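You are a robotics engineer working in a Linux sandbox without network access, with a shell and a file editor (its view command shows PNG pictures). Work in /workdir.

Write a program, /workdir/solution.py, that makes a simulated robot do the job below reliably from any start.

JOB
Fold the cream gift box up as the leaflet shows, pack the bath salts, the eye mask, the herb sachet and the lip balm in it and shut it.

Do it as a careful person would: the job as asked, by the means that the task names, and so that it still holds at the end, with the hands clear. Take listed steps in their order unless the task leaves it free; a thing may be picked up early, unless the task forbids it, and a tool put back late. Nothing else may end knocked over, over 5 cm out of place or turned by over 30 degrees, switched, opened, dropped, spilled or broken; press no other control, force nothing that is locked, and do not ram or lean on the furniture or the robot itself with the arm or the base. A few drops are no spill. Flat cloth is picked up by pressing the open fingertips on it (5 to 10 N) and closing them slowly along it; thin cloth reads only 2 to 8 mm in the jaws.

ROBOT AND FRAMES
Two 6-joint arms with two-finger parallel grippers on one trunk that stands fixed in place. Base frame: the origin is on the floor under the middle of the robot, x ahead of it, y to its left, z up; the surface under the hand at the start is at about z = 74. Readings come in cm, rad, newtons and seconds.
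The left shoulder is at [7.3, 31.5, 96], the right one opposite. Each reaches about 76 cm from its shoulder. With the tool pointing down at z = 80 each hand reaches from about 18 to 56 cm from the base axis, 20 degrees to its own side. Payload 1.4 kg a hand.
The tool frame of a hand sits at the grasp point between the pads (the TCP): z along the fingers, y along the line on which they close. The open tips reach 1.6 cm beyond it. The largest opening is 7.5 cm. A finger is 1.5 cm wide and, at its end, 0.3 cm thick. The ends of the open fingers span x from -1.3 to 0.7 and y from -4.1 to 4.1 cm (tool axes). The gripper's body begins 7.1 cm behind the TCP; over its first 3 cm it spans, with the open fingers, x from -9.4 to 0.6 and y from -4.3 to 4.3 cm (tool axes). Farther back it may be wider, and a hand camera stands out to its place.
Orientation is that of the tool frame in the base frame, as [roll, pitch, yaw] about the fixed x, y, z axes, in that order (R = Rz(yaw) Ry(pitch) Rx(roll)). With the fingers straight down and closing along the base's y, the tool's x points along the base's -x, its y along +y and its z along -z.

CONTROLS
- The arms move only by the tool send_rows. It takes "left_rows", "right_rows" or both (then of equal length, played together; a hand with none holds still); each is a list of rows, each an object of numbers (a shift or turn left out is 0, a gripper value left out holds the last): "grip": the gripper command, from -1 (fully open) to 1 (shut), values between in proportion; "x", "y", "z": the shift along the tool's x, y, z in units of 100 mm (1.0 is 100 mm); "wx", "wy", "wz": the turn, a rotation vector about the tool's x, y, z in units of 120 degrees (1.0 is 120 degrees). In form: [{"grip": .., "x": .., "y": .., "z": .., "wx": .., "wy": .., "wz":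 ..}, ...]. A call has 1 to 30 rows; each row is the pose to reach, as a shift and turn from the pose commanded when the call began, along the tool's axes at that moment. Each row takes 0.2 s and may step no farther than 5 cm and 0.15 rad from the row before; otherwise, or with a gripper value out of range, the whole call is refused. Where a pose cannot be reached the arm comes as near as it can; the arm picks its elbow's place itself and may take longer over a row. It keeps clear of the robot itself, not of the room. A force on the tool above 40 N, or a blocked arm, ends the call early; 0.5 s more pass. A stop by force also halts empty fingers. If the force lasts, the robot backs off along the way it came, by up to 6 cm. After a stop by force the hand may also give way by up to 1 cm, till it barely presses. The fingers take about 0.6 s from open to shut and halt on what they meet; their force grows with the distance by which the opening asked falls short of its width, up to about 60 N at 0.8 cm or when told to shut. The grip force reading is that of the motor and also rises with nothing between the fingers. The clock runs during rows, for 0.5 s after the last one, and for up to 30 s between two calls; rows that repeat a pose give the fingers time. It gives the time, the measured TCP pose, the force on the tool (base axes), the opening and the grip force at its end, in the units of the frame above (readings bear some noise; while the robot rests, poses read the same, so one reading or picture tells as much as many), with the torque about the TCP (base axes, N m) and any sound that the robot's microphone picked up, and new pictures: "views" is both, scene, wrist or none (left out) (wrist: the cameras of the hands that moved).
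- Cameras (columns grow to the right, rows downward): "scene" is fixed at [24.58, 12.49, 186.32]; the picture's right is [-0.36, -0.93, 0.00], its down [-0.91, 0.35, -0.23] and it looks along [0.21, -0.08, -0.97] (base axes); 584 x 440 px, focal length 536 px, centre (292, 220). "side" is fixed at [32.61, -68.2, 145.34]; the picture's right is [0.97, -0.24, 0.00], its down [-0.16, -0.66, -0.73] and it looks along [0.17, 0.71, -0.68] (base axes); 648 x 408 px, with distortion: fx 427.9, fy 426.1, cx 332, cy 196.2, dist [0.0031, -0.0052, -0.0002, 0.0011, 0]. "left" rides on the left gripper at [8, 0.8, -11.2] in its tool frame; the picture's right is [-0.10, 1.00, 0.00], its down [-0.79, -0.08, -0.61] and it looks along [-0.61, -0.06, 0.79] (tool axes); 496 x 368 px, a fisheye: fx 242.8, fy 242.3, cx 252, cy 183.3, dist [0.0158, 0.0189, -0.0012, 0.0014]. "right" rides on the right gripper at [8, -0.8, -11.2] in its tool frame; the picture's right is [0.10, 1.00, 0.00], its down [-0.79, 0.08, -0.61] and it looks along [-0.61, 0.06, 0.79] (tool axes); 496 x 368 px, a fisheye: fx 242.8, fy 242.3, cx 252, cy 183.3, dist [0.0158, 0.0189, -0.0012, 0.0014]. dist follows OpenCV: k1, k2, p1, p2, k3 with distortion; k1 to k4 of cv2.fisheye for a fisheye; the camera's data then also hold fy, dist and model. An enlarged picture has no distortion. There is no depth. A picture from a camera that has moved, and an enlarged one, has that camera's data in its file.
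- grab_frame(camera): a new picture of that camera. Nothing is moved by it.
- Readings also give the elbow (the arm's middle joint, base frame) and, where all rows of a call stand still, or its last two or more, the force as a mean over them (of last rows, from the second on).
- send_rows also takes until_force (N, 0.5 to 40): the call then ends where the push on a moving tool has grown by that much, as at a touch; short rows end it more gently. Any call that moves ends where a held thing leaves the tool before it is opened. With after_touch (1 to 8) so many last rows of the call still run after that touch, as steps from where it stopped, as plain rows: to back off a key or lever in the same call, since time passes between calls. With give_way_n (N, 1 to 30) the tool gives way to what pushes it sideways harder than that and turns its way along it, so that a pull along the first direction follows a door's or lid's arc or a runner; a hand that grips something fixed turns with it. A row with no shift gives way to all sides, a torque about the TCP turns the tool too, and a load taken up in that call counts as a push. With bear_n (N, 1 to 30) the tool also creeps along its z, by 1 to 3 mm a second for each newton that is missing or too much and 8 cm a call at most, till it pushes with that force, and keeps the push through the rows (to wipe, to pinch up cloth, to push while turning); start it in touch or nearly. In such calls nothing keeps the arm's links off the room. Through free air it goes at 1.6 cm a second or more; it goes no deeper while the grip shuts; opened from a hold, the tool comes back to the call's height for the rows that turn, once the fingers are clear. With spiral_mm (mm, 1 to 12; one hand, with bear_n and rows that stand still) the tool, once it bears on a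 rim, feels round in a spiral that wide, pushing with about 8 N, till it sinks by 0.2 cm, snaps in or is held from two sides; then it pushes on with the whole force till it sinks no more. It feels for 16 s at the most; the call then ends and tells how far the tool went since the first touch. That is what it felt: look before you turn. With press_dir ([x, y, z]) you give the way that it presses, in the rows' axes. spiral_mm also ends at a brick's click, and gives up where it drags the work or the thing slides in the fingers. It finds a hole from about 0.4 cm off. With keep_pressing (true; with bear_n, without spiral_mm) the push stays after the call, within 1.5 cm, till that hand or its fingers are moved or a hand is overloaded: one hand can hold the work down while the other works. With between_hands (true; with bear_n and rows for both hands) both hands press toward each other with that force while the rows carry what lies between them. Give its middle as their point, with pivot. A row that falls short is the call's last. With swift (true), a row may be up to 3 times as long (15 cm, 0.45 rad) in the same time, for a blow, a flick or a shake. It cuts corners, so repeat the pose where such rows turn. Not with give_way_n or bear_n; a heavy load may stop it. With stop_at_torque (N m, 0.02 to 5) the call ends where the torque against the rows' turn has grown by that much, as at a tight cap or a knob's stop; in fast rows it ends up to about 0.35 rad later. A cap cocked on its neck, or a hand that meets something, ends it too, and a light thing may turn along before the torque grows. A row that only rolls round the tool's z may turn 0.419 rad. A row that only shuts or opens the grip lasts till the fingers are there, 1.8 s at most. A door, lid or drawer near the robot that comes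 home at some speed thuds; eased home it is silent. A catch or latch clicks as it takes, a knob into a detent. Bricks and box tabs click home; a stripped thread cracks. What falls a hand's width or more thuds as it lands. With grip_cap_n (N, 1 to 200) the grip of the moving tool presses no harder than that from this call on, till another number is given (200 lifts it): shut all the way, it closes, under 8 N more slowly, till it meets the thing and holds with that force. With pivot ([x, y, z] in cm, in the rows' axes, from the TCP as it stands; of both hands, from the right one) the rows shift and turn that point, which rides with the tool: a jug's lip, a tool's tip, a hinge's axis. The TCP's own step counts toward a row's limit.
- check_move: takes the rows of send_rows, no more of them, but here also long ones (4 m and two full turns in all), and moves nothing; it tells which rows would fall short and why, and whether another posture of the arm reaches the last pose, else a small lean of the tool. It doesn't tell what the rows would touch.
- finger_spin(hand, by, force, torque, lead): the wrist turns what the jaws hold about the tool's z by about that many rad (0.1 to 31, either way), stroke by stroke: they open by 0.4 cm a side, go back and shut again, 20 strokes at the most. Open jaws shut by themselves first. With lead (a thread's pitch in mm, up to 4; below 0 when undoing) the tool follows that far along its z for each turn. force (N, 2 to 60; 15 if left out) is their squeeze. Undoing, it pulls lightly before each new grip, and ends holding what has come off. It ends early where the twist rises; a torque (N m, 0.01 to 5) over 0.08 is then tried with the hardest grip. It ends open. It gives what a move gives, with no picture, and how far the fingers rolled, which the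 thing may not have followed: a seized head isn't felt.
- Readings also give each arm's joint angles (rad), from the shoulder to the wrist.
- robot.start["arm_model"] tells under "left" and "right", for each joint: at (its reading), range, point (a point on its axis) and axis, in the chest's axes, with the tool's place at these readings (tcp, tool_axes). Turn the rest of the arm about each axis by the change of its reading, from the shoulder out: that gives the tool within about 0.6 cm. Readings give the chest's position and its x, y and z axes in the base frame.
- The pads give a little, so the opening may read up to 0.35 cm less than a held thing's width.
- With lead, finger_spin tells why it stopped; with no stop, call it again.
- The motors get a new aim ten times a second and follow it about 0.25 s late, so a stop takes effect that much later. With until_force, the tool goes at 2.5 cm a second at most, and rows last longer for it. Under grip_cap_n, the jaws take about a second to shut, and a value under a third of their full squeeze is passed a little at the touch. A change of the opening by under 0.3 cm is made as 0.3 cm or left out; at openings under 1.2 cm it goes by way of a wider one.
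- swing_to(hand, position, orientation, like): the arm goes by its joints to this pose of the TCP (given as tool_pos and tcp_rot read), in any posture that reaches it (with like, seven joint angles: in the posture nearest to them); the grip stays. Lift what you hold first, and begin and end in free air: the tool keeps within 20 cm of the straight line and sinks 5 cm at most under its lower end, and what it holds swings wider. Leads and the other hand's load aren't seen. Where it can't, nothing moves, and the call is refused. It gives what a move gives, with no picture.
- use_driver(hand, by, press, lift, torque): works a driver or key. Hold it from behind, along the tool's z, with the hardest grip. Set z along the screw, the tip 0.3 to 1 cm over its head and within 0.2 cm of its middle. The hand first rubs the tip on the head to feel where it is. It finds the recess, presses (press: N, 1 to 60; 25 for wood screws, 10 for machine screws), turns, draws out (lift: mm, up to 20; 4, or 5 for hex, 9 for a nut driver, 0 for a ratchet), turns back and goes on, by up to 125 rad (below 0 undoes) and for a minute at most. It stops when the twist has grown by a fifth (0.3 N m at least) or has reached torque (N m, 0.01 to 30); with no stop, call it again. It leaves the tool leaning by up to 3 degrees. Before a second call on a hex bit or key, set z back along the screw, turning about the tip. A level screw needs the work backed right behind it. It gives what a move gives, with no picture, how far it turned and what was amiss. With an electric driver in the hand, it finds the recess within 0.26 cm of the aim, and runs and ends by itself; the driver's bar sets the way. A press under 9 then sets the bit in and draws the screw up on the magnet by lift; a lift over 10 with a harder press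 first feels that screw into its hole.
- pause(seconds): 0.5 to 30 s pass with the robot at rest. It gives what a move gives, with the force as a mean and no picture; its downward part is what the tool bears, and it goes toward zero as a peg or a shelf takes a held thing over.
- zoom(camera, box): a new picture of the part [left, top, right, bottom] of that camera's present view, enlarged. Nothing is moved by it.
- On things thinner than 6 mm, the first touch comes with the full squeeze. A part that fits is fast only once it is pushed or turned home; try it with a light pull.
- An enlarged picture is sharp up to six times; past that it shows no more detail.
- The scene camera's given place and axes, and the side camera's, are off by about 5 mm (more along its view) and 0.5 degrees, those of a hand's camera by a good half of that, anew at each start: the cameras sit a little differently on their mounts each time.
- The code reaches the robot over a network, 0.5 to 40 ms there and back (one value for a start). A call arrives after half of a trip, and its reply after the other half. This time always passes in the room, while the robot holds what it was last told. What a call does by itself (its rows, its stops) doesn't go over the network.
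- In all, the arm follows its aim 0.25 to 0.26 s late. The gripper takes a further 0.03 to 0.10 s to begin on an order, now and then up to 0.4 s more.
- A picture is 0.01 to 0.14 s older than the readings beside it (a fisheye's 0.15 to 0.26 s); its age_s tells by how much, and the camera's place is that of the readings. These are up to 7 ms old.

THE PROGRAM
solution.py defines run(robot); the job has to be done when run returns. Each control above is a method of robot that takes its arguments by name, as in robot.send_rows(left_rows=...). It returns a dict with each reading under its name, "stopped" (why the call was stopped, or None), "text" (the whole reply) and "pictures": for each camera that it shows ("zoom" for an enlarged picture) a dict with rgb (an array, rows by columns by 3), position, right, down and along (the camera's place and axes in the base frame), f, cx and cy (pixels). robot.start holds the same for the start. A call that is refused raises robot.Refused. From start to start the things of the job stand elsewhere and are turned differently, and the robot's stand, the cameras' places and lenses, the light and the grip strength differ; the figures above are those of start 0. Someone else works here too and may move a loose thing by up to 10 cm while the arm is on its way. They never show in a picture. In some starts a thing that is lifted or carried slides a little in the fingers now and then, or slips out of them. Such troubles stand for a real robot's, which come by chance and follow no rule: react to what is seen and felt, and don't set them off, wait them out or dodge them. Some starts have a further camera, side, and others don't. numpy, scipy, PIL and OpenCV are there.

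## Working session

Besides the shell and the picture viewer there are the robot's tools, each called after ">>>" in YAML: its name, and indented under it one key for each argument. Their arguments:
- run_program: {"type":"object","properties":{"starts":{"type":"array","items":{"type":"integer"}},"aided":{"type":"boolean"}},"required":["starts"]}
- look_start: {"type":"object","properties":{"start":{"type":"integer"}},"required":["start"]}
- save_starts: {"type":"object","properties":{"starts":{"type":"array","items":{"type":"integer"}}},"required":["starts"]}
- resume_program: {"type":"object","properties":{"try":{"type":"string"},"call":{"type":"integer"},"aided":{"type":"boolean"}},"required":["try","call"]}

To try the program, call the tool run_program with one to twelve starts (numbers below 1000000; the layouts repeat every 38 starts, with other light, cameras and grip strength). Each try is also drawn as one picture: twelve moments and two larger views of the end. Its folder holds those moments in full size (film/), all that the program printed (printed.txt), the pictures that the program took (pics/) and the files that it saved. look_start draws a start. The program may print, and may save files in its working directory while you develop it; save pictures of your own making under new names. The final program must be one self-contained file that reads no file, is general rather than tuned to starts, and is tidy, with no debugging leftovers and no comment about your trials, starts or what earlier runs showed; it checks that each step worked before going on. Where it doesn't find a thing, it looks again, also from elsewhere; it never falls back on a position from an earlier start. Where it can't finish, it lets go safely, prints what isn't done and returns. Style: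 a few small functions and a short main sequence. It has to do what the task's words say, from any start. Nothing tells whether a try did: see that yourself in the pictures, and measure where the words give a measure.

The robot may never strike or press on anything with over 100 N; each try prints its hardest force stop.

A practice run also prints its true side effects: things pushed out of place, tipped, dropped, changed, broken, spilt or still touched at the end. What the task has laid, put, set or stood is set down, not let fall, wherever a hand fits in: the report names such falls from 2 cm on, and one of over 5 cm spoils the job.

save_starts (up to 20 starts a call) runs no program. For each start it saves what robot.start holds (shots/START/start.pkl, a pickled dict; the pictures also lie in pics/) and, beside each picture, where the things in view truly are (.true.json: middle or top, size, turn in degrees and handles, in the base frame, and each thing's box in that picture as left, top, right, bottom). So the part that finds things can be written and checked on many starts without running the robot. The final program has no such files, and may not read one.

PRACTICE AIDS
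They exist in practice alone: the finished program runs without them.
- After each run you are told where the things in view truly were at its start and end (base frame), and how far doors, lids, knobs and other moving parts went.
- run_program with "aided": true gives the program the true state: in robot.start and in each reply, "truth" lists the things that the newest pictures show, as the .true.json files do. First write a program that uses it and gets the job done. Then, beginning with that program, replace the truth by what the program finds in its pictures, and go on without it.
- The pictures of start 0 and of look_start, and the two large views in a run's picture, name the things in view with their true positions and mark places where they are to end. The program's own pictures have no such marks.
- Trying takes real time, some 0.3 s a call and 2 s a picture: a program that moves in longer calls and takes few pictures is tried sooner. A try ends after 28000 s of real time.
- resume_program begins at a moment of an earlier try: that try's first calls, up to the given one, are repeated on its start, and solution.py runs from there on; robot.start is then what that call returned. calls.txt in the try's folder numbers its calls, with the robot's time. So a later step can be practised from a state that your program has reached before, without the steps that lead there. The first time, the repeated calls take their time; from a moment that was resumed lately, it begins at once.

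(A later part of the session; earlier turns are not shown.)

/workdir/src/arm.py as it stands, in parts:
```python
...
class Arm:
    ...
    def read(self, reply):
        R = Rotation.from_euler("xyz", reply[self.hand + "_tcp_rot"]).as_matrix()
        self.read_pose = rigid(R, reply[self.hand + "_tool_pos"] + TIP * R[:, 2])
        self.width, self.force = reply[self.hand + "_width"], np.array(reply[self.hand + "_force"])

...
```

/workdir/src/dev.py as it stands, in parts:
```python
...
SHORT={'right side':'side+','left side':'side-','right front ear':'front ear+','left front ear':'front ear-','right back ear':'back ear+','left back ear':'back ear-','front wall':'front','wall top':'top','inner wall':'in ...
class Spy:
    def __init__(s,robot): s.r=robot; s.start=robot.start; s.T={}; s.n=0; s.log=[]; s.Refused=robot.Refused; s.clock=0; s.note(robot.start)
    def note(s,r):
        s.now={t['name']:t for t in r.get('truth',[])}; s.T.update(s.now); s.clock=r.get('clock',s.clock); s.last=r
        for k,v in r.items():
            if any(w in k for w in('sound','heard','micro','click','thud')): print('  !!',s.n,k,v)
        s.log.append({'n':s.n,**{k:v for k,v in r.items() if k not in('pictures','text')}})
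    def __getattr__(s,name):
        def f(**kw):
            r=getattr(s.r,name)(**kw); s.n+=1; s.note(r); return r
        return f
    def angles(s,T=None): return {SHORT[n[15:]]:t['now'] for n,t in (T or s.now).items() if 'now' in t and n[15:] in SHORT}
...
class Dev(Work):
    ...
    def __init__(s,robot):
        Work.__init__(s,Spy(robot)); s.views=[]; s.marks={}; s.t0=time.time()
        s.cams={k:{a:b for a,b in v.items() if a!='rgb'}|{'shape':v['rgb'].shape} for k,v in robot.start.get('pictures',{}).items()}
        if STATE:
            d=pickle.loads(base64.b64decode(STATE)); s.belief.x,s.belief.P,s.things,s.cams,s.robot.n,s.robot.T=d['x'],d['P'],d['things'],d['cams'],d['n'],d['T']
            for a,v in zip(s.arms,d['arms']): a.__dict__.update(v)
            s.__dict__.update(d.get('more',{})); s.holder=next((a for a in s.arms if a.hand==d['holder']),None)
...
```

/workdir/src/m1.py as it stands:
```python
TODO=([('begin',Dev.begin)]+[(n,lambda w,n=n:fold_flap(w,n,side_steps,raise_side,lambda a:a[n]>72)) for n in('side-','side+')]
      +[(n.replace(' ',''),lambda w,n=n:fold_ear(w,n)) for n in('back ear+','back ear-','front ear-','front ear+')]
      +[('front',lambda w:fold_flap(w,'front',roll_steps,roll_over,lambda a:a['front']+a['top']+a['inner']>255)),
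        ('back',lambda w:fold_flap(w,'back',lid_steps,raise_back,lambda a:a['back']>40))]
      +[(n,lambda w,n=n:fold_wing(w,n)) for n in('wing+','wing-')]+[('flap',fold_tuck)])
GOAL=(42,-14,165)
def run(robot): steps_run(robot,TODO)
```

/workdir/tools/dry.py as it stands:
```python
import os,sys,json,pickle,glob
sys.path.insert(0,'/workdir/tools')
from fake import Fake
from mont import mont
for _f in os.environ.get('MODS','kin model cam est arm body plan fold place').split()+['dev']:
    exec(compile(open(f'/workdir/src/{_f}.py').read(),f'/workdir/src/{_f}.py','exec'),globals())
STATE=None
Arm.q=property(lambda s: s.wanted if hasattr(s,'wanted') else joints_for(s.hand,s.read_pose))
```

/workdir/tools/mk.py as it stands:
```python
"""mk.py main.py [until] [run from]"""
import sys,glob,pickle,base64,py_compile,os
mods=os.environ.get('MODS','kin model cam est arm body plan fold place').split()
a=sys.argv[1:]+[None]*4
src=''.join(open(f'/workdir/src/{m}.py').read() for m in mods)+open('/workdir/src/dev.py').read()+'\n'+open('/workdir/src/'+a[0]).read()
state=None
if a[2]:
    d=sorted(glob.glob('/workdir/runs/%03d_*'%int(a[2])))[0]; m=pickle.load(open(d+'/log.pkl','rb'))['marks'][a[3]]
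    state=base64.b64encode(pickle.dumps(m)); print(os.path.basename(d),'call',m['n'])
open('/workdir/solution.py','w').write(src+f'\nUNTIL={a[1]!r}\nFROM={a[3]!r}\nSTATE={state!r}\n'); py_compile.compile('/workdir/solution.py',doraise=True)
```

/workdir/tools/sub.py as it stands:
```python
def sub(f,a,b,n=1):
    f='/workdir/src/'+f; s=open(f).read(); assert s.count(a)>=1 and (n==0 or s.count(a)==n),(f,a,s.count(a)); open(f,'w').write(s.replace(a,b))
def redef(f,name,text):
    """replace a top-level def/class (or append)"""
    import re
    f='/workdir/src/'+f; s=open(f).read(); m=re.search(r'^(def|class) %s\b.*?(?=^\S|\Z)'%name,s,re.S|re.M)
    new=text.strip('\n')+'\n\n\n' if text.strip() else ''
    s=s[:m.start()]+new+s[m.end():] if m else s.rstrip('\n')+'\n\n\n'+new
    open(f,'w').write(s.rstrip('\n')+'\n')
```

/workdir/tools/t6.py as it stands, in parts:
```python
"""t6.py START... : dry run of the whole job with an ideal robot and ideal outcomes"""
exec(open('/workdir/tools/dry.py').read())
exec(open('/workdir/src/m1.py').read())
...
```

```bash
cd /workdir && python3 - <<'EOF'
import sys,re; sys.path.insert(0,'tools')
from sub import *
sub('dev.py','class Spy:','''import builtins
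def print(*a,**k):
    if STATE!='dry': builtins.print(*a,file=open('notes.txt','a'))
    if STATE=='dry' or not str(a[0]).startswith('  '): builtins.print(*a,**k)
class Spy:''')
sub('dev.py','        if STATE:\n',"        if STATE and STATE!='dry':\n")
s=open('tools/dry.py').read().replace('STATE=None',"STATE='dry'"); open('tools/dry.py','w').write(s)
EOF
python3 tools/mk.py m1.py
```

```text
(no output)
```

>>> run_program:
  starts: [0,37]
  aided: true

```text
start 0: the program ran to its end; ended at 320 s after 240 calls; force stops 0; side effects: gift box is still touched; picture: runs/039_start0/film.png
truly, at the start (base frame, cm): cream gift box middle [47.1, -4.6, 74.1], turned -178.0 degrees; bath salts middle [42.9, 35.1, 76.2], turned -132.0 degrees; cream gift box inside top [47.1, -4.8, 74.3], turned -178.0 degrees; eye mask middle [47.9, 29.4, 76.1], turned -137.0 degrees; herb sachet middle [58.7, 18.6, 76.1], turned -138.0 degrees; lip balm middle [53.6, 24.3, 76.2], turned -131.0 degrees; cream gift box right side middle [36.0, -4.9, 74.1], turned to 0.0 degrees (shut 90.0, open 0.0); cream gift box right back ear middle [36.3, -15.2, 74.1], turned to 0.0 degrees (shut 90.0, open 0.0); cream gift box right front ear middle [35.7, 5.6, 74.1], turned to -0.0 degrees (shut 90.0, open 0.0); cream gift box back wall middle [47.4, -15.0, 74.1], turned to -0.0 degrees (shut 90.0, open 0.0); cream gift box right lid wing middle [37.6, -25.4, 74.1], turned to 0.0 degrees (shut 90.0, open 0.0); cream gift box front wall middle [46.8, 5.8, 74.1], turned to -0.0 degrees (shut 90.0, open 0.0); cream gift box lid middle [47.6, -24.8, 74.1], turned to 0.0 degrees (shut 90.0, open 0.0); cream gift box wall top middle [46.7, 8.6, 74.1], turned to -0.0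 degrees (shut 90.0, open 0.0); cream gift box inner wall middle [46.7, 11.3, 74.1], turned to 0.0 degrees (shut 90.0, open 0.0); cream gift box left side middle [58.2, -4.3, 74.1], turned to 0.0 degrees (shut 90.0, open 0.0)
truly, at the end (base frame, cm): cream gift box middle [38.7, -11.5, 74.1], turned -169.0 degrees; bath salts middle [42.9, 35.1, 76.2], turned -132.0 degrees; cream gift box inside top [38.7, -11.6, 74.3], turned -169.0 degrees; eye mask middle [47.9, 29.4, 76.1], turned -137.0 degrees; herb sachet middle [58.7, 18.6, 76.1], turned -138.0 degrees; lip balm middle [53.6, 24.3, 76.2], turned -131.0 degrees; cream gift box right side middle [27.8, -13.6, 74.4], turned to 6.6 degrees (shut 90.0, open 0.0); cream gift box front wall middle [36.7, -1.3, 74.2], turned to 0.0 degrees (shut 90.0, open 0.0); cream gift box right back ear middle [29.8, -23.7, 74.4], turned to 0.0 degrees (shut 90.0, open 0.0); cream gift box left side middle [47.6, -9.7, 76.6], turned to 79.9 degrees (shut 90.0, open 0.0); cream gift box wall top middle [36.1, 1.4, 74.2], turned to -0.0 degrees (shut 90.0, open 0.0); cream gift box left front ear middle [45.6, 0.6, 76.6], turned to -1.0 degrees (shut 90.0, open 0.0); cream gift box inner wall middle [35.6, 4.1, 74.2], turned to -0.0 degrees (shut 90.0, open 0.0); cream gift box right front ear middle [25.8, -3.3, 74.4], turned to -0.0 degrees (shut 90.0, open 0.0); cream gift box back wall middle [40.7, -21.6, 74.1], turned to 0.0 degrees (shut 90.0, open 0.0); cream gift box left back ear middle [49.7, -19.8, 76.6], turned to -1.0 degrees (shut 90.0, open 0.0)
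truly, parts that move: cream gift box right side turns from 90 (shut) to 0 (open) degrees: 0 at the start, 0 to 21.2 on the way, 6.6 at the end; cream gift box right back ear turns from 90 (shut) to 0 (open) degrees: 0 at the start, 0 to 0 on the way, 0 at the end; cream gift box right front ear turns from 90 (shut) to 0 (open) degrees: -0 at the start, -0 to -0 on the way, -0 at the end; cream gift box back wall turns from 90 (shut) to 0 (open) degrees: -0 at the start, -0 to -0 on the way, 0 at the end; cream gift box right lid wing turns from 90 (shut) to 0 (open) degrees: 0 at the start, 0 to 0 on the way, 0 at the end; cream gift box front wall turns from 90 (shut) to 0 (open) degrees: -0 at the start, -0 to -0 on the way, 0 at the end; cream gift box lid turns from 90 (shut) to 0 (open) degrees: 0 at the start, 0 to 0 on the way, 0 at the end; cream gift box wall top turns from 90 (shut) to 0 (open) degrees: -0 at the start, -0 to -0 on the way, -0 at the end
skip 0
left [ 26. -37.  58. -72.  31.  -3.] [-0.04  0.18 -0.38]
right [-24.  58. -77. 103.   7. -23.] [0.17 0.16 0.48]
== begin call 20 t=40 real 29 box [47.1, -4.6, 74.1] -178.0 0 
== side- call 86 t=136 real 166 box [38.3, -11.1, 74.1] -172.0 0 s-=80 fE-=-1 bE-=-1
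TROUBLE the side+ doesn't stay up
== trouble call 240 t=320 real 403 box [38.7, -11.5, 74.1] -169.0 0 s+=7 s-=80 fE-=-1 bE-=-1

start 37: the program ran to its end; ended at 217 s after 139 calls; force stops 0; side effects: gift box is still touched; picture: runs/039_start37/film.png
truly, at the start (base frame, cm): cream gift box middle [34.3, -6.1, 74.1], turned 176.0 degrees; bath salts middle [38.8, 39.3, 76.2], turned -179.0 degrees; cream gift box inside top [34.3, -6.3, 74.3], turned 176.0 degrees; eye mask middle [38.2, 31.7, 76.1], turned 176.0 degrees; herb sachet middle [37.7, 16.5, 76.1], turned 175.0 degrees; lip balm middle [38.3, 24.1, 76.2], turned -178.0 degrees; gift board middle [38.4, 27.9, 74.6], turned 178.0 degrees; cream gift box right side middle [23.3, -5.3, 74.1], turned to 0.0 degrees (shut 90.0, open 0.0); cream gift box right front ear middle [24.0, 5.1, 74.1], turned to -0.0 degrees (shut 90.0, open 0.0); cream gift box front wall middle [35.1, 4.2, 74.1], turned to -0.0 degrees (shut 90.0, open 0.0); cream gift box right back ear middle [22.5, -15.6, 74.1], turned to 0.0 degrees (shut 90.0, open 0.0); cream gift box wall top middle [35.3, 7.0, 74.1], turned to -0.0 degrees (shut 90.0, open 0.0); cream gift box back wall middle [33.6, -16.5, 74.1], turned to -0.0 degrees (shut 90.0, open 0.0); cream gift box inner wall middle [35.5, 9.7, 74.1], turned to 0.0 degrees (shut 90.0, open 0.0); cream gift box left side middle [45.4, -6.9, 74.1], turned to 0.0 degrees (shut 90.0, open 0.0); cream gift box left front ear middle [46.2, 3.6, 74.1], turned to -0.0 degrees (shut 90.0, open 0.0)
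truly, at the end (base frame, cm): cream gift box middle [38.5, -11.0, 74.1], turned 163.0 degrees; bath salts middle [38.8, 39.3, 76.2], turned -179.0 degrees; cream gift box inside top [38.5, -11.2, 74.3], turned 163.0 degrees; eye mask middle [38.2, 31.7, 76.1], turned 176.0 degrees; herb sachet middle [37.7, 16.5, 76.1], turned 175.0 degrees; lip balm middle [38.3, 24.1, 76.2], turned -178.0 degrees; cream gift box back wall middle [35.4, -20.9, 74.2], turned to 0.0 degrees (shut 90.0, open 0.0); cream gift box right side middle [27.9, -7.7, 74.2], turned to 1.1 degrees (shut 90.0, open 0.0); cream gift box right front ear middle [31.0, 2.3, 74.2], turned to 0.0 degrees (shut 90.0, open 0.0); cream gift box left back ear middle [44.2, -23.6, 76.5], turned to -1.1 degrees (shut 90.0, open 0.0); cream gift box left side middle [47.2, -13.7, 76.6], turned to 79.0 degrees (shut 90.0, open 0.0); cream gift box right back ear middle [24.9, -17.5, 74.2], turned to 0.3 degrees (shut 90.0, open 0.0); cream gift box lid middle [32.5, -30.3, 74.2], turned to -0.0 degrees (shut 90.0, open 0.0); cream gift box front wall middle [41.6, -1.1, 74.2], turned to 0.0 degrees (shut 90.0, open 0.0); cream gift box left lid wing middle [42.0, -33.6, 74.2], turned to 0.0 degrees (shut 90.0, open 0.0); cream gift box left front ear middle [50.4, -3.7, 76.5], turned to -1.1 degrees (shut 90.0, open 0.0)
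truly, parts that move: cream gift box right side turns from 90 (shut) to 0 (open) degrees: 0 at the start, 0 to 1.6 on the way, 1.1 at the end; cream gift box right front ear turns from 90 (shut) to 0 (open) degrees: -0 at the start, -0 to -0 on the way, 0 at the end; cream gift box front wall turns from 90 (shut) to 0 (open) degrees: -0 at the start, -0 to -0 on the way, 0 at the end; cream gift box right back ear turns from 90 (shut) to 0 (open) degrees: 0 at the start, 0 to 0.3 on the way, 0.3 at the end; cream gift box wall top turns from 90 (shut) to 0 (open) degrees: -0 at the start, -0 to -0 on the way, 0 at the end; cream gift box back wall turns from 90 (shut) to 0 (open) degrees: -0 at the start, -0 to 0.3 on the way, 0 at the end; cream gift box inner wall turns from 90 (shut) to 0 (open) degrees: 0 at the start, 0 to 0 on the way, -0 at the end; cream gift box left side turns from 90 (shut) to 0 (open) degrees: 0 at the start, 0 to 136.3 on the way, 79 at the end
left [-10.  -4.  26. -13. -12. -25.] [ 0.32 -0.04  0.31]
right [-24.   4.  -1.  18. -22.  38.] [ 0.33 -0.08 -0.39]
== begin call 23 t=50 real 37 box [34.3, -6.1, 74.1] 176.0 0 
== side- call 67 t=111 real 128 box [34.4, -6.1, 74.1] 176.0 0 s-=79 fE-=-1 bE-=-1
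TROUBLE the side+ doesn't stay up
== trouble call 139 t=217 real 268 box [38.5, -11.0, 74.1] 163.0 0 s+=1 s-=79 fE-=-1 bE-=-1
```

```bash
cd /workdir; sed -n '/== side-/,$p' runs/039_start0/notes.txt | head -24 | cut -c1-150; echo; sed -n '/== side-/,$p' runs/039_start37/notes.txt | head -22| cut -c1-150; sed -n '/== begin/,/== side-/p' runs/039_start0/notes.txt | grep -v '>' | cut -c1-150
```

```text
== side- call 86 t=136 real 166 box [38.3, -11.1, 74.1] -172.0 0 s-=80 fE-=-1 bE-=-1
  plan 1.0 at [  38.3   -11.1  -172.01] right (-4, 1, 0) pin [ 0.  -2.5] [-0.09 -0.36  0.93] [ 0.5 -0.8 -0.3] 8.7s
  aim 0.66 [ 0.3   0.33 -0.09]
   101 0>1 [14.29  4.29 -1.27] lack [-0.28 -0.29  0.01] F [-0.2 -0.3 -0. ]
   102 15>16 [13.93  4.33  0.21] lack [ 0.24 -0.04 -0.22] F [ 0.  -8.4  1.6]
   103 30>10 [13.7   4.24  1.04] lack [0.01 0.05 0.14] F [ 1.7 -7.7 -2.7]
   104 45>2 [10.79  4.09  2.81] lack [ 2.18  0.21 -0.61] F [ 1.  -7.  -0.5]
   105 45>2 [15.36  3.49  1.82] lack [-2.39  0.8   0.39] F [  5.6  -7.  -10.3]
   106 58>2 [9.91 5.42 3.4 ] lack [ 2.26 -1.13 -0.51] F [-2.2 -5.   2.8]
   107 58>2 [12.24  3.16  3.74] lack [-0.06  1.13 -0.85] F [ 4.4 -5.  -3.9]
   108 70>2 [13.16  3.96  3.03] lack [-1.92  0.33  0.36] F [ 1.5 -3.  -2.6]
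   109 70>2 [12.07  4.75  3.05] lack [-0.83 -0.46  0.33] F [-0.2 -3.  -0.3]
   110 80>2 [9.86 4.14 3.77] lack [ 0.57  0.15 -0.13] F [ 0.8 -1.5  1. ]
   111 90>2 [9.23 4.2  3.86] lack [ 0.37  0.1  -0.13] F [0.2 0.  0.7]
   112 107>2 [7.76 4.22 3.78] lack [ 0.49  0.07 -0.19] F [0.  0.  1.1]
   113 123>2 [6.75 4.26 3.24] lack [ 0.55  0.04 -0.05] F [-0.  -0.3  1.5]
   114 140>2 [5.97 4.24 2.56] lack [ 0.54  0.05 -0.01] F [-0.4  0.1  0.8]
   115 140>2 [5.82 4.43 2.53] lack [ 0.68 -0.14  0.01] F [-0.9  0.3  1. ]
  aim 0.67 [ 0.09  0.15 -0.04]
   128 2>2 [14.3   4.64 -1.11] lack [-0.28 -0.64 -0.03] F [-0.2 -0.7  0. ]
   129 16>15 [13.63  5.19  0.32] lack [ 0.52 -0.55 -0.21] F [ 0.  -8.4  1.7]
   130 30>2 [13.37  4.69  1.01] lack [ 0.34 -0.05  0.24] F [ 3.9 -7.7 -6.5]
   131 45>2 [13.53  4.54  1.94] lack [-0.55  0.09  0.3 ] F [ 3.9 -7.  -5.6]
   132 58>2 [11.95  4.51  3.1 ] lack [ 0.23  0.13 -0.18] F [ 2.  -5.  -1.6]

== side- call 67 t=111 real 128 box [34.4, -6.1, 74.1] 176.0 0 s-=79 fE-=-1 bE-=-1
  plan 1.9 at [ 37.   -12.   175.01] left (4, 1, 12) pin [-3.  5.] [-0.04  0.2   0.98] [ 1.   0.2 -0. ] 8.8s
  aim 0.80 [-0.14  0.13  0.1 ]
  slid True [ 37.   -12.    74.   175.01] [ 36.8  -11.9   74.   175.01]
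  plan 2.0 at [ 36.8  -11.9  175.01] left (4, 1, 12) pin [-3.  5.] [-0.04  0.2   0.98] [ 1.   0.2 -0. ] 8.8s
  aim 0.95 [-0.26 -0.07 -0.05]
   92 0>0 [13.29 -4.97  0.17] lack [ 0.41  0.97 -0.05] F [0.5 0.9 0.2]
   93 8>-0 [ 6.4  -5.03  2.34] lack [ 6.85  0.29 -1.5 ] F [  0.  -11.    1.1]
  aim 1.00 [ 0.04 -0.03 -0.06]
   101 0>1 [13.6  -4.89  0.01] lack [0.1  0.89 0.01] F [0.2 0.9 0. ]
   102 8>0 [ 6.94 -4.74  2.27] lack [ 6.61  0.01 -1.59] F [  0.  -11.    1.1]
  aim 0.98 [-0.05  0.16  0.08]
   110 0>0 [13.48 -4.72  0.12] lack [ 0.22  0.72 -0.02] F [0.3 0.7 0.1]
   111 8>1 [ 6.57 -4.84  2.62] lack [ 6.89  0.12 -1.84] F [  0. -11.   1.]
  aim 0.98 [ 0.08 -0.08 -0.11]
   119 1>1 [13.39 -4.99 -0.  ] lack [ 0.31  0.99 -0.04] F [ 0.5  0.9 -0.1]
   120 8>1 [ 6.45 -4.8   2.56] lack [ 6.87  0.01 -1.92] F [  0. -11.   1.]
  aim 1.00 [-0.15  0.11  0.11]
   128 1>1 [13.45 -4.75  0.12] lack [ 0.25  0.75 -0.04] F [0.4 0.7 0. ]
   129 8>1 [ 6.54 -4.82  2.59] lack [ 6.88  0.07 -1.84] F [  0. -11.   1.]
  aim 1.00 [ 0.04 -0.   -0.05]
   137 1>2 [13.46 -4.85 -0.01] lack [0.24 0.85 0.03] F [ 0.4  0.8 -0.1]
== begin call 20 t=40 real 29 box [47.1, -4.6, 74.1] -178.0 0 
  plan 1.4 at [  37.    -12.   -178.01] right (4, 1, 0) pin [3. 0.] [ 0.46 -0.23  0.86] [-0.4 -0.9 -0. ] 1.2s
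  aim 0.96 [-0.1  -0.13  0.26]
  slid True [  37.    -12.     74.   -178.01] [  38.2   -11.1    74.   -172.01]
  plan 1.2 at [  38.2   -11.1  -172.01] right (0, -1, 0) pin [ 3.  -2.5] [ 0.32 -0.2   0.93] [-0.5 -0.8 -0. ] 1.5s
  aim 0.48 [ 0.11 -0.13  0.08]
  aim 0.52 [ 0.14 -0.15  0.13]
  aim 0.50 [ 0.1  -0.18  0.13]
== side- call 86 t=136 real 166 box [38.3, -11.1, 74.1] -172.0 0 s-=80 fE-=-1 bE-=-1
```

```bash
cd /workdir && ls && wc -l src/*.py tools/*.py && cat src/fold.py
```

```text
__pycache__
old
pics
runs
shots
solution.py
src
start0
tools
v
  139 src/arm.py
   66 src/body.py
   27 src/cam.py
  107 src/dev.py
   13 src/e40.py
    1 src/edges.py
  217 src/est.py
  291 src/fold.py
  154 src/kin.py
    7 src/m1.py
   52 src/model.py
  120 src/place.py
  218 src/plan.py
    8 tools/dr.py
    8 tools/dry.py
   22 tools/fake.py
   13 tools/layouts.py
   15 tools/lib.py
   14 tools/log.py
   10 tools/mk.py
   15 tools/mont.py
   10 tools/rect.py
   23 tools/scan.py
    9 tools/sub.py
   14 tools/t1.py
   12 tools/t10.py
   68 tools/t2.py
   16 tools/t3.py
   26 tools/t4.py
   14 tools/t5.py
   26 tools/t6.py
   21 tools/t7.py
   21 tools/t8.py
    8 tools/t9.py
 1785 total


# ---------------------------------------------------------------- folding by pushing

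Flap = namedtuple("Flap", "shares out end spots force first")
FLAPS = {   # how a bend is shared among its creases, the way out, its free end, places along that, the grip on it (N), the first lift
    "side+": Flap({"side+": 1.0}, np.array([1, 0, 0]), 13.5, (-4, 0, 4), 11.0, 23),
    "side-": Flap({"side-": 1.0}, np.array([-1, 0, 0]), 13.5, (-4, 0, 4), 11.0, 23),
    "front": Flap({"front": 0.62, "top": 0.2, "inner": 0.18}, np.array([0, -1, 0]), 18.08, (0,), 5.0, 36),
    "back": Flap({"back": 0.53, "lid": 0.39, "flap": 0.08}, np.array([0, 1, 0]), 31.62, (-3, 0, 3), 4.0, 36),
}
FOR_WALLS, FOR_WINGS, FOR_LID = (37, -12, 175), (39, -12, 130), (38, -10, 170)     # where the box is best placed
TAPER = 14.0        # degrees between a finger's back and the tool's axis
OVERBEND = 140      # a little past the most that a crease bends; only so it stays near a right angle
CREEP = 4.0         # seconds for which a bend is held


def stages(*stops, by):
    """Evenly spaced rows of numbers through the stops; the first column changes by at most `by`."""
    rows = [np.array(stops[0], float)]
    for a, b in zip(stops, stops[1:]):
        rows += list(np.linspace(a, b, int(abs(b[0] - a[0]) / by) + 2)[1:])
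    return rows


def crease_moment(angle, rest):
    """N cm that a crease takes at an angle, coming from the one at which it rests."""
    return 0.55 * np.clip(angle - rest, 0, 0.36 * angle + 6.4)


def flap_step(flap, option, now, angles, roll, depth, squeeze=0.0):
    """Shut fingers, rolled inward, with their back on a flap's free end and their tips `depth` past it."""
    spot, camera, pitch = option
    along, last = cross(flap.out, UP), list(flap.shares)[-1]
    panel = folded(angles)[last]
    axes = panel[:3, :3] @ np.column_stack([along, flap.out, UP])
    R = turn(along, roll) @ turn(flap.out, pitch) @ frame(-UP, camera * along)
    down = turn(along, roll + TAPER) @ -UP
    past = down if down @ axes[:, 2] < 0 else -axes[:, 1]
    tip = carry(panel, flap.end * flap.out + spot * along) + depth * past + 0.2 * turn(along, roll) @ flap.out
    return Step(rigid(R, tip), 0.0, angles, axes, crease_moment(angles[last], now[last]) / 4.0, squeeze)


def bend(flap, angles):
    return sum(angles[name] for name in flap.shares)


def bent(flap, now, total):
    """A flap's angles when it is bent on from the present ones to that total."""
    return {name: now[name] + share * (total - bend(flap, now)) for name, share in flap.shares.items()}


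def end_height(flap, angles):
    return carry(folded(angles)[list(flap.shares)[-1]], flap.end * flap.out)[2]


def prise_steps(flap, option, now):
    """A flap that lies flat rises by friction on its edge, so long as the finger's back overhangs it."""
    rows = stages((bend(flap, now), bend(flap, now) - 2), (flap.first, flap.first - 6), by=flap.first / 2.9)
    return [flap_step(flap, option, now, bent(flap, now, a), roll, 0, flap.force) for a, roll in rows + rows[-1:]]


def side_steps(flap, option, now, depth):
    start = bend(flap, now)
    stops = [stop for stop in ((45, depth, 7.0), (70, max(depth, 0.9), 3.0), (90, 1.3, 0.0), (OVERBEND, 1.3, 0.0)) if stop[0] > start + 5]
    steps = [flap_step(flap, option, now, bent(flap, now, a), 0, past, squeeze)
             for a, past, squeeze in stages((start, depth, stops[0][2] * 1.3), *stops, by=17)]
    return steps + [steps[-1]._replace(load=steps[-1].load + 2)]


def roll_steps(flap, option, now, depth):
    """The front wall is pushed up and its inner wall over; the jaws open astride the ridge and shut on both."""
    names = list(flap.shares)
    stops = [(a, 92 * min(a / 140, 1), roll, squeeze) for a, roll, squeeze in ((60, -12, 2.0), (100, -25, 0), (140, -25, 0), (182, -25, 0), (272, 2, 0))
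             if a > bend(flap, now) + 15]
    steps = []
    for a, front, roll, squeeze in stages((bend(flap, now), now["front"], stops[0][2] if depth > 1 else 0, 2 * stops[0][3]), *stops, by=19):
        step = flap_step(flap, option, now, dict(zip(names, (front, (a - front) / 2, (a - front) / 2))), roll, np.interp(a, (60, 100), (depth, 1.3)), squeeze)
        closing = turn(cross(flap.out, UP), roll) @ flap.out
        width = np.interp(a, (130, 165), (0, 4.9)) if a < 181 else max((step.pose[1, 3] + 7.9) / -closing[1], 0.6)
        step = step._replace(pose=shifted(step.pose, closing * width / 2), width=width)
        if a > 181:
            step = step._replace(axes=np.diag([1.0, -1, -1]), load=step.load * np.cos(np.radians(a - 182)) + 2, squeeze=4.0)
        steps.append(step)
    return steps


def behind_lid(option, back, lid, roll, up, load=0.0):
    """Shut fingers with their tips on the lid's outer face, `up` cm from the back wall."""
    spot, camera, pitch = option
    angles, along = {"back": back, "lid": lid}, np.array([1.0, 0, 0])
    panel = folded(angles)["lid"]
    R = turn(along, roll) @ turn([0, 1, 0], pitch) @ frame(-UP, camera * along)
    return Step(rigid(R, carry(panel, [spot, 12.81 + up, -0.25])), 0.0, angles, panel[:3, :3], load)


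def lid_steps(flap, option, now, depth):
    """The lid is lifted by its far end; then the fingers slide down behind it and push the back wall upright."""
    start = bend(flap, now)
    stops = [(start, 0 if depth < 1 else -15, 3.0)] + [stop for stop in ((45, -20, 1.5), (100, -25, 0.0)) if stop[0] > start + 5]
    steps = [flap_step(flap, option, now, bent(flap, now, a), roll, depth, squeeze)._replace(load=1.5)
             for a, roll, squeeze in stages(*stops, by=12)]
    return steps + [behind_lid(option, *row) for row in stages((57, 38, -28, 14, 2), (72, 35, -38, 6, 3), (92, 30, -42, 2.5, 6), by=6)]


def flap_options(flap):
    return [((pitch / 25) ** 2 + abs(spot) / 40, (spot, camera, pitch))
            for spot, camera, pitch in product(flap.spots, (1, -1), (0, -12, 12, -24, 24, -33, 33))]


def engage(work, arm, step):
    """Brings the fingertips to a flap's end, by way of the table if they belong on it. Returns how far off they read."""
    out = work.turned(unit(cross(UP, step.axes[:, 0])))
    travel(work, arm, shifted(work.belief.box @ step.pose, 1.2 * out + 1.2 * UP), 0)
    work.aim(arm)
    start = work.belief.box @ step.pose
    if step.pose[2, 3] > 0.3 or work.on_table(step.pose[:3, 3]) < 0:
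        arm.move(shifted(start, 1.0 * out), pace=0.5)
        arm.settle(0.2)
    else:
        arm.move(shifted(start, 0.9 * out - 0.2 * UP), pace=0.3, push=-1.5 * UP)
        start[2, 3] = arm.pose[2, 3]
    if step.squeeze > 5:
        arm.move(start, pace=0.25, push=-3 * out - UP)
        arm.follow([arm.wanted] * 4, push=-step.squeeze * out - UP)
    work.note(arm, step, arm.pose[:3, 3] - (work.belief.box @ step.pose)[:3, 3])
    return np.clip(arm.pose[:3, 3] - (work.belief.box @ step.pose)[:3, 3], -0.7, 0.7) * (step.squeeze > 5)


def prise(work, arm, steps):
    if sweep(work, arm, steps[1:], engage(work, arm, steps[0]), pace=0.35):
        work.robot.pause(seconds=CREEP)
    arm.shift(2.0 * work.turned(unit(cross(UP, steps[0].axes[:, 0]))), pace=0.5)


def push_over(work, arm, steps, back):
    """Pushes a flap along the steps, holds it there, and goes back with it till it has sprung back."""
    offset = engage(work, arm, steps[0])
    if sweep(work, arm, steps[1:], offset):
        work.robot.pause(seconds=CREEP)
        arm.move(*[shifted(work.belief.box @ step.pose, offset) for step in back], pace=1.2)
    arm.shift(1.5 * UP)


def raise_side(work, arm, steps):
    back = [step for step in steps[::-1] if sum(step.angles.values()) > 60]
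    push_over(work, arm, steps, back + [back[-1]._replace(pose=shifted(back[-1].pose, -back[-1].axes[:, 2]))])


def raise_back(work, arm, steps):
    push_over(work, arm, steps, [steps[-1]._replace(pose=shifted(steps[-1].pose, [0, 10, 2]))])


def roll_over(work, arm, steps):
    sweep(work, arm, steps[1:], engage(work, arm, steps[0]))
    arm.follow([arm.wanted] * 3, push=work.turned([0, 3, -8]), width=0, hold=3)
    work.note(arm, steps[-1], np.zeros(3))
    arm.follow([arm.wanted] * 3, width=3.0, hold=1)
    arm.shift(4.5 * UP)


def fold_flap(work, name, make_steps, perform, done):
    """Folds a flap up from the table, with the other hand pressing the floor down."""
    flap, flat = FLAPS[name], dict.fromkeys(CREASES, 0.0)

    @lru_cache(None)
    def keys(option):
        start, *_, lifted = prise_steps(flap, option, flat)
        return ([start._replace(pose=shifted(start.pose, 1.2 * (flap.out + UP))), start, lifted]
                + make_steps(flap, option, bent(flap, flat, 10), 0.8)[::-3])

    def support(option):
        return work.on_table(flap.end * flap.out + option[0] * cross(flap.out, UP))

    spots = [(np.sum((np.array(spot) - 2 * flap.out[:2]) ** 2) / 60, spot) for spot in FLOOR]
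    arm, option, pin = with_room(work, FOR_WALLS, lambda: share_out(
        work, [pair for pair in flap_options(flap) if not -2.5 < support(pair[1]) < 2.5], keys, flap.shares, spots))
    pin_down(work, work.other(arm), pin)
    brace(work, 0.5 * flap.force * flap.out)
    for attempt in range(6):
        work.look(arm)
        now = work.belief.angles
        if done(now):
            return
        gap = end_height(flap, now) + 1.3 * (support(option) < 0)
        if gap < 0.3:
            prise(work, arm, prise_steps(flap, option, now))
        else:
            perform(work, arm, make_steps(flap, option, now, min(gap, 1.3)))
    raise Trouble(f"the {name} doesn't stay up")


# ---------------------------------------------------------------- folding by gripping and turning

def grip_step(name, angles, middle, approach, camera, width=0.0):
    """Jaws on a panel's two faces: they come along `approach` and are centred on a point of the blank."""
    R = frame(approach, camera * cross(UP, approach))
    return Step(folded(angles)[name] @ rigid(R, np.array([*middle, CARD / 2]) + R @ [0.9, 0, 1.3]), width, angles)


def drawn_back(step):
    return step._replace(pose=step.pose @ rigid(np.eye(3), -3.8 * UP), width=max(step.width, 2.5))


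def twist_steps(name, now, middle, approach, camera, early, *stops):
    """Open jaws come over the panel, turned `early` degrees ahead of it, shut, take it through the stops and leave it."""
    start = {key: now[key] for key in stops[-1]}
    over = grip_step(name, start, middle, approach, camera, 3.0 + early / 10)
    ahead = grip_step(name, {**start, name: start[name] + early}, middle, approach, camera)
    pad = rigid(np.eye(3), [-0.9, 0, -1.3])
    over = over._replace(pose=rigid(ahead.pose[:3, :3], (over.pose @ pad)[:3, 3]) @ inverse(pad))
    rows = stages(*[[stop[name], *(stop[key] for key in start)] for stop in (ahead.angles, *stops)], by=7)
    steps = [grip_step(name, dict(zip(start, row[1:])), middle, approach, camera) for row in rows]
    return [drawn_back(over), over, *steps, drawn_back(steps[-1])]


def rest_after(angle):
    return 0.64 * (min(angle, 135) - 10)


def twist(work, arm, name, steps):
    """Plays such steps, and waits where the panel is bent most."""
    travel(work, arm, work.belief.box @ steps[0].pose, steps[0].width)
    work.aim(arm)
    poses, most = [work.belief.box @ step.pose for step in steps], int(np.argmax([step.angles[name] for step in steps]))
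    arm.move(poses[0])
    arm.settle(0.2)
    arm.move(poses[1], pace=1.2)
    arm.move(poses[2], pace=0.5, width=(steps[1].width, 0), hold=3)
    work.note(arm, steps[2], np.zeros(3))
    arm.move(*poses[3:most + 1], pace=2.0)
    work.note(arm, steps[most], np.zeros(3))
    work.robot.pause(seconds=CREEP)
    work.note(arm, steps[most], np.zeros(3))
    arm.move(*poses[most + 1:-1], pace=2.0)
    arm.grip(steps[-1].width, hold=1)
    arm.move(poses[-1], pace=1.5)


def fold_by_twist(work, name, options, make_steps, touching, spots, liked, enough):
    @lru_cache(None)
    def keys(option):
        steps = make_steps(work.belief.angles, *option)
        most = int(np.argmax([step.angles[name] for step in steps]))
        return [steps[k] for k in (most, 0, 1, (most + 2) // 2, -1)]

    for attempt in range(4):
        if work.belief.angles[name] > enough:
            return
        keys.cache_clear()
        arm, option, pin = with_room(work, liked, lambda: share_out(work, options, keys, touching, spots))
        pin_down(work, work.other(arm), pin)
        twist(work, arm, name, make_steps(work.belief.angles, *option))
        work.look(arm)
    raise Trouble(f"the {name} doesn't stay in")


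def fold_ear(work, name):
    side, (s, e) = PANELS[name][0], np.sign(PANELS[name][3][0])

    def make_steps(now, camera, early, slant, end):
        return twist_steps(name, now, (s * 12.0, e * 11.1), turn(UP, slant) @ [-s, 0, 0], camera, early,
                           {side: 87, name: now[name] + early + 10}, {side: 87, name: end}, {side: 84, name: rest_after(end) + 4})

    options = [((early / 35) ** 2 + (slant / 20) ** 2 + (OVERBEND + 5 - end) / 8, (camera, early, slant, end)) for camera, early, slant, end
               in product((1, -1), (0, 15, 30, 42), (0, -10, 10, -20, 20), (OVERBEND + 5, OVERBEND - 5, 115))]
    spots = [(0.0, spot) for spot in [*product((-4, 0, 4), (-4, 4)), (0, 0), *product((-4, 0, 4), (-15.5, 17, 23))]]
    fold_by_twist(work, name, options, make_steps, (name, side), spots, FOR_WALLS, 62)


def fold_wing(work, name):
    s = np.sign(PANELS[name][2][0])

    def make_steps(now, early, slant, lid, end):
        held = {"back": now["back"] + lid / 2, "lid": now["lid"] + lid / 2}
        return twist_steps(name, now, (s * 11.6, 24.6), turn(UP, -s * slant) @ [0, -1, 0], -s, early,
                           {**held, name: end}, {"back": now["back"], "lid": now["lid"], name: rest_after(end) + 4})

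    options = [((early / 35) ** 2 + (slant / 30) ** 2 + (lid / 40) ** 2 + (OVERBEND + 5 - end) / 5, (early, slant, lid, end))
               for early, slant, lid, end in product((0, 15, 30, 42), (0, 12, 24), (0, -15, 15), (OVERBEND + 5, OVERBEND - 3))]
    fold_by_twist(work, name, options, make_steps, (name, "lid", "flap"), [(0.0, spot) for spot in FLOOR], FOR_WINGS, 76)


def fold_tuck(work):
    def make_steps(now, camera, early, spot, slant, end):
        return twist_steps("flap", now, (spot, 30.4), turn(UP, slant) @ [0, -1, 0], camera, early,
                           {"back": 12, "lid": 6, "flap": end}, {"back": 30, "lid": 14, "flap": rest_after(end) + 4})

    options = [((early / 35) ** 2 + (slant / 30) ** 2 + abs(spot) / 20 + (OVERBEND - end) / 15, (camera, early, spot, slant, end))
               for camera, early, spot, slant, end in product((1, -1), (0, 25), (0, -3, 3), (0, -15, 15, -30, 30), (OVERBEND, 125, 110))]
    fold_by_twist(work, "flap", options, make_steps, ("flap", "lid"), [(0.0, spot) for spot in FLOOR], FOR_LID, 58)
```

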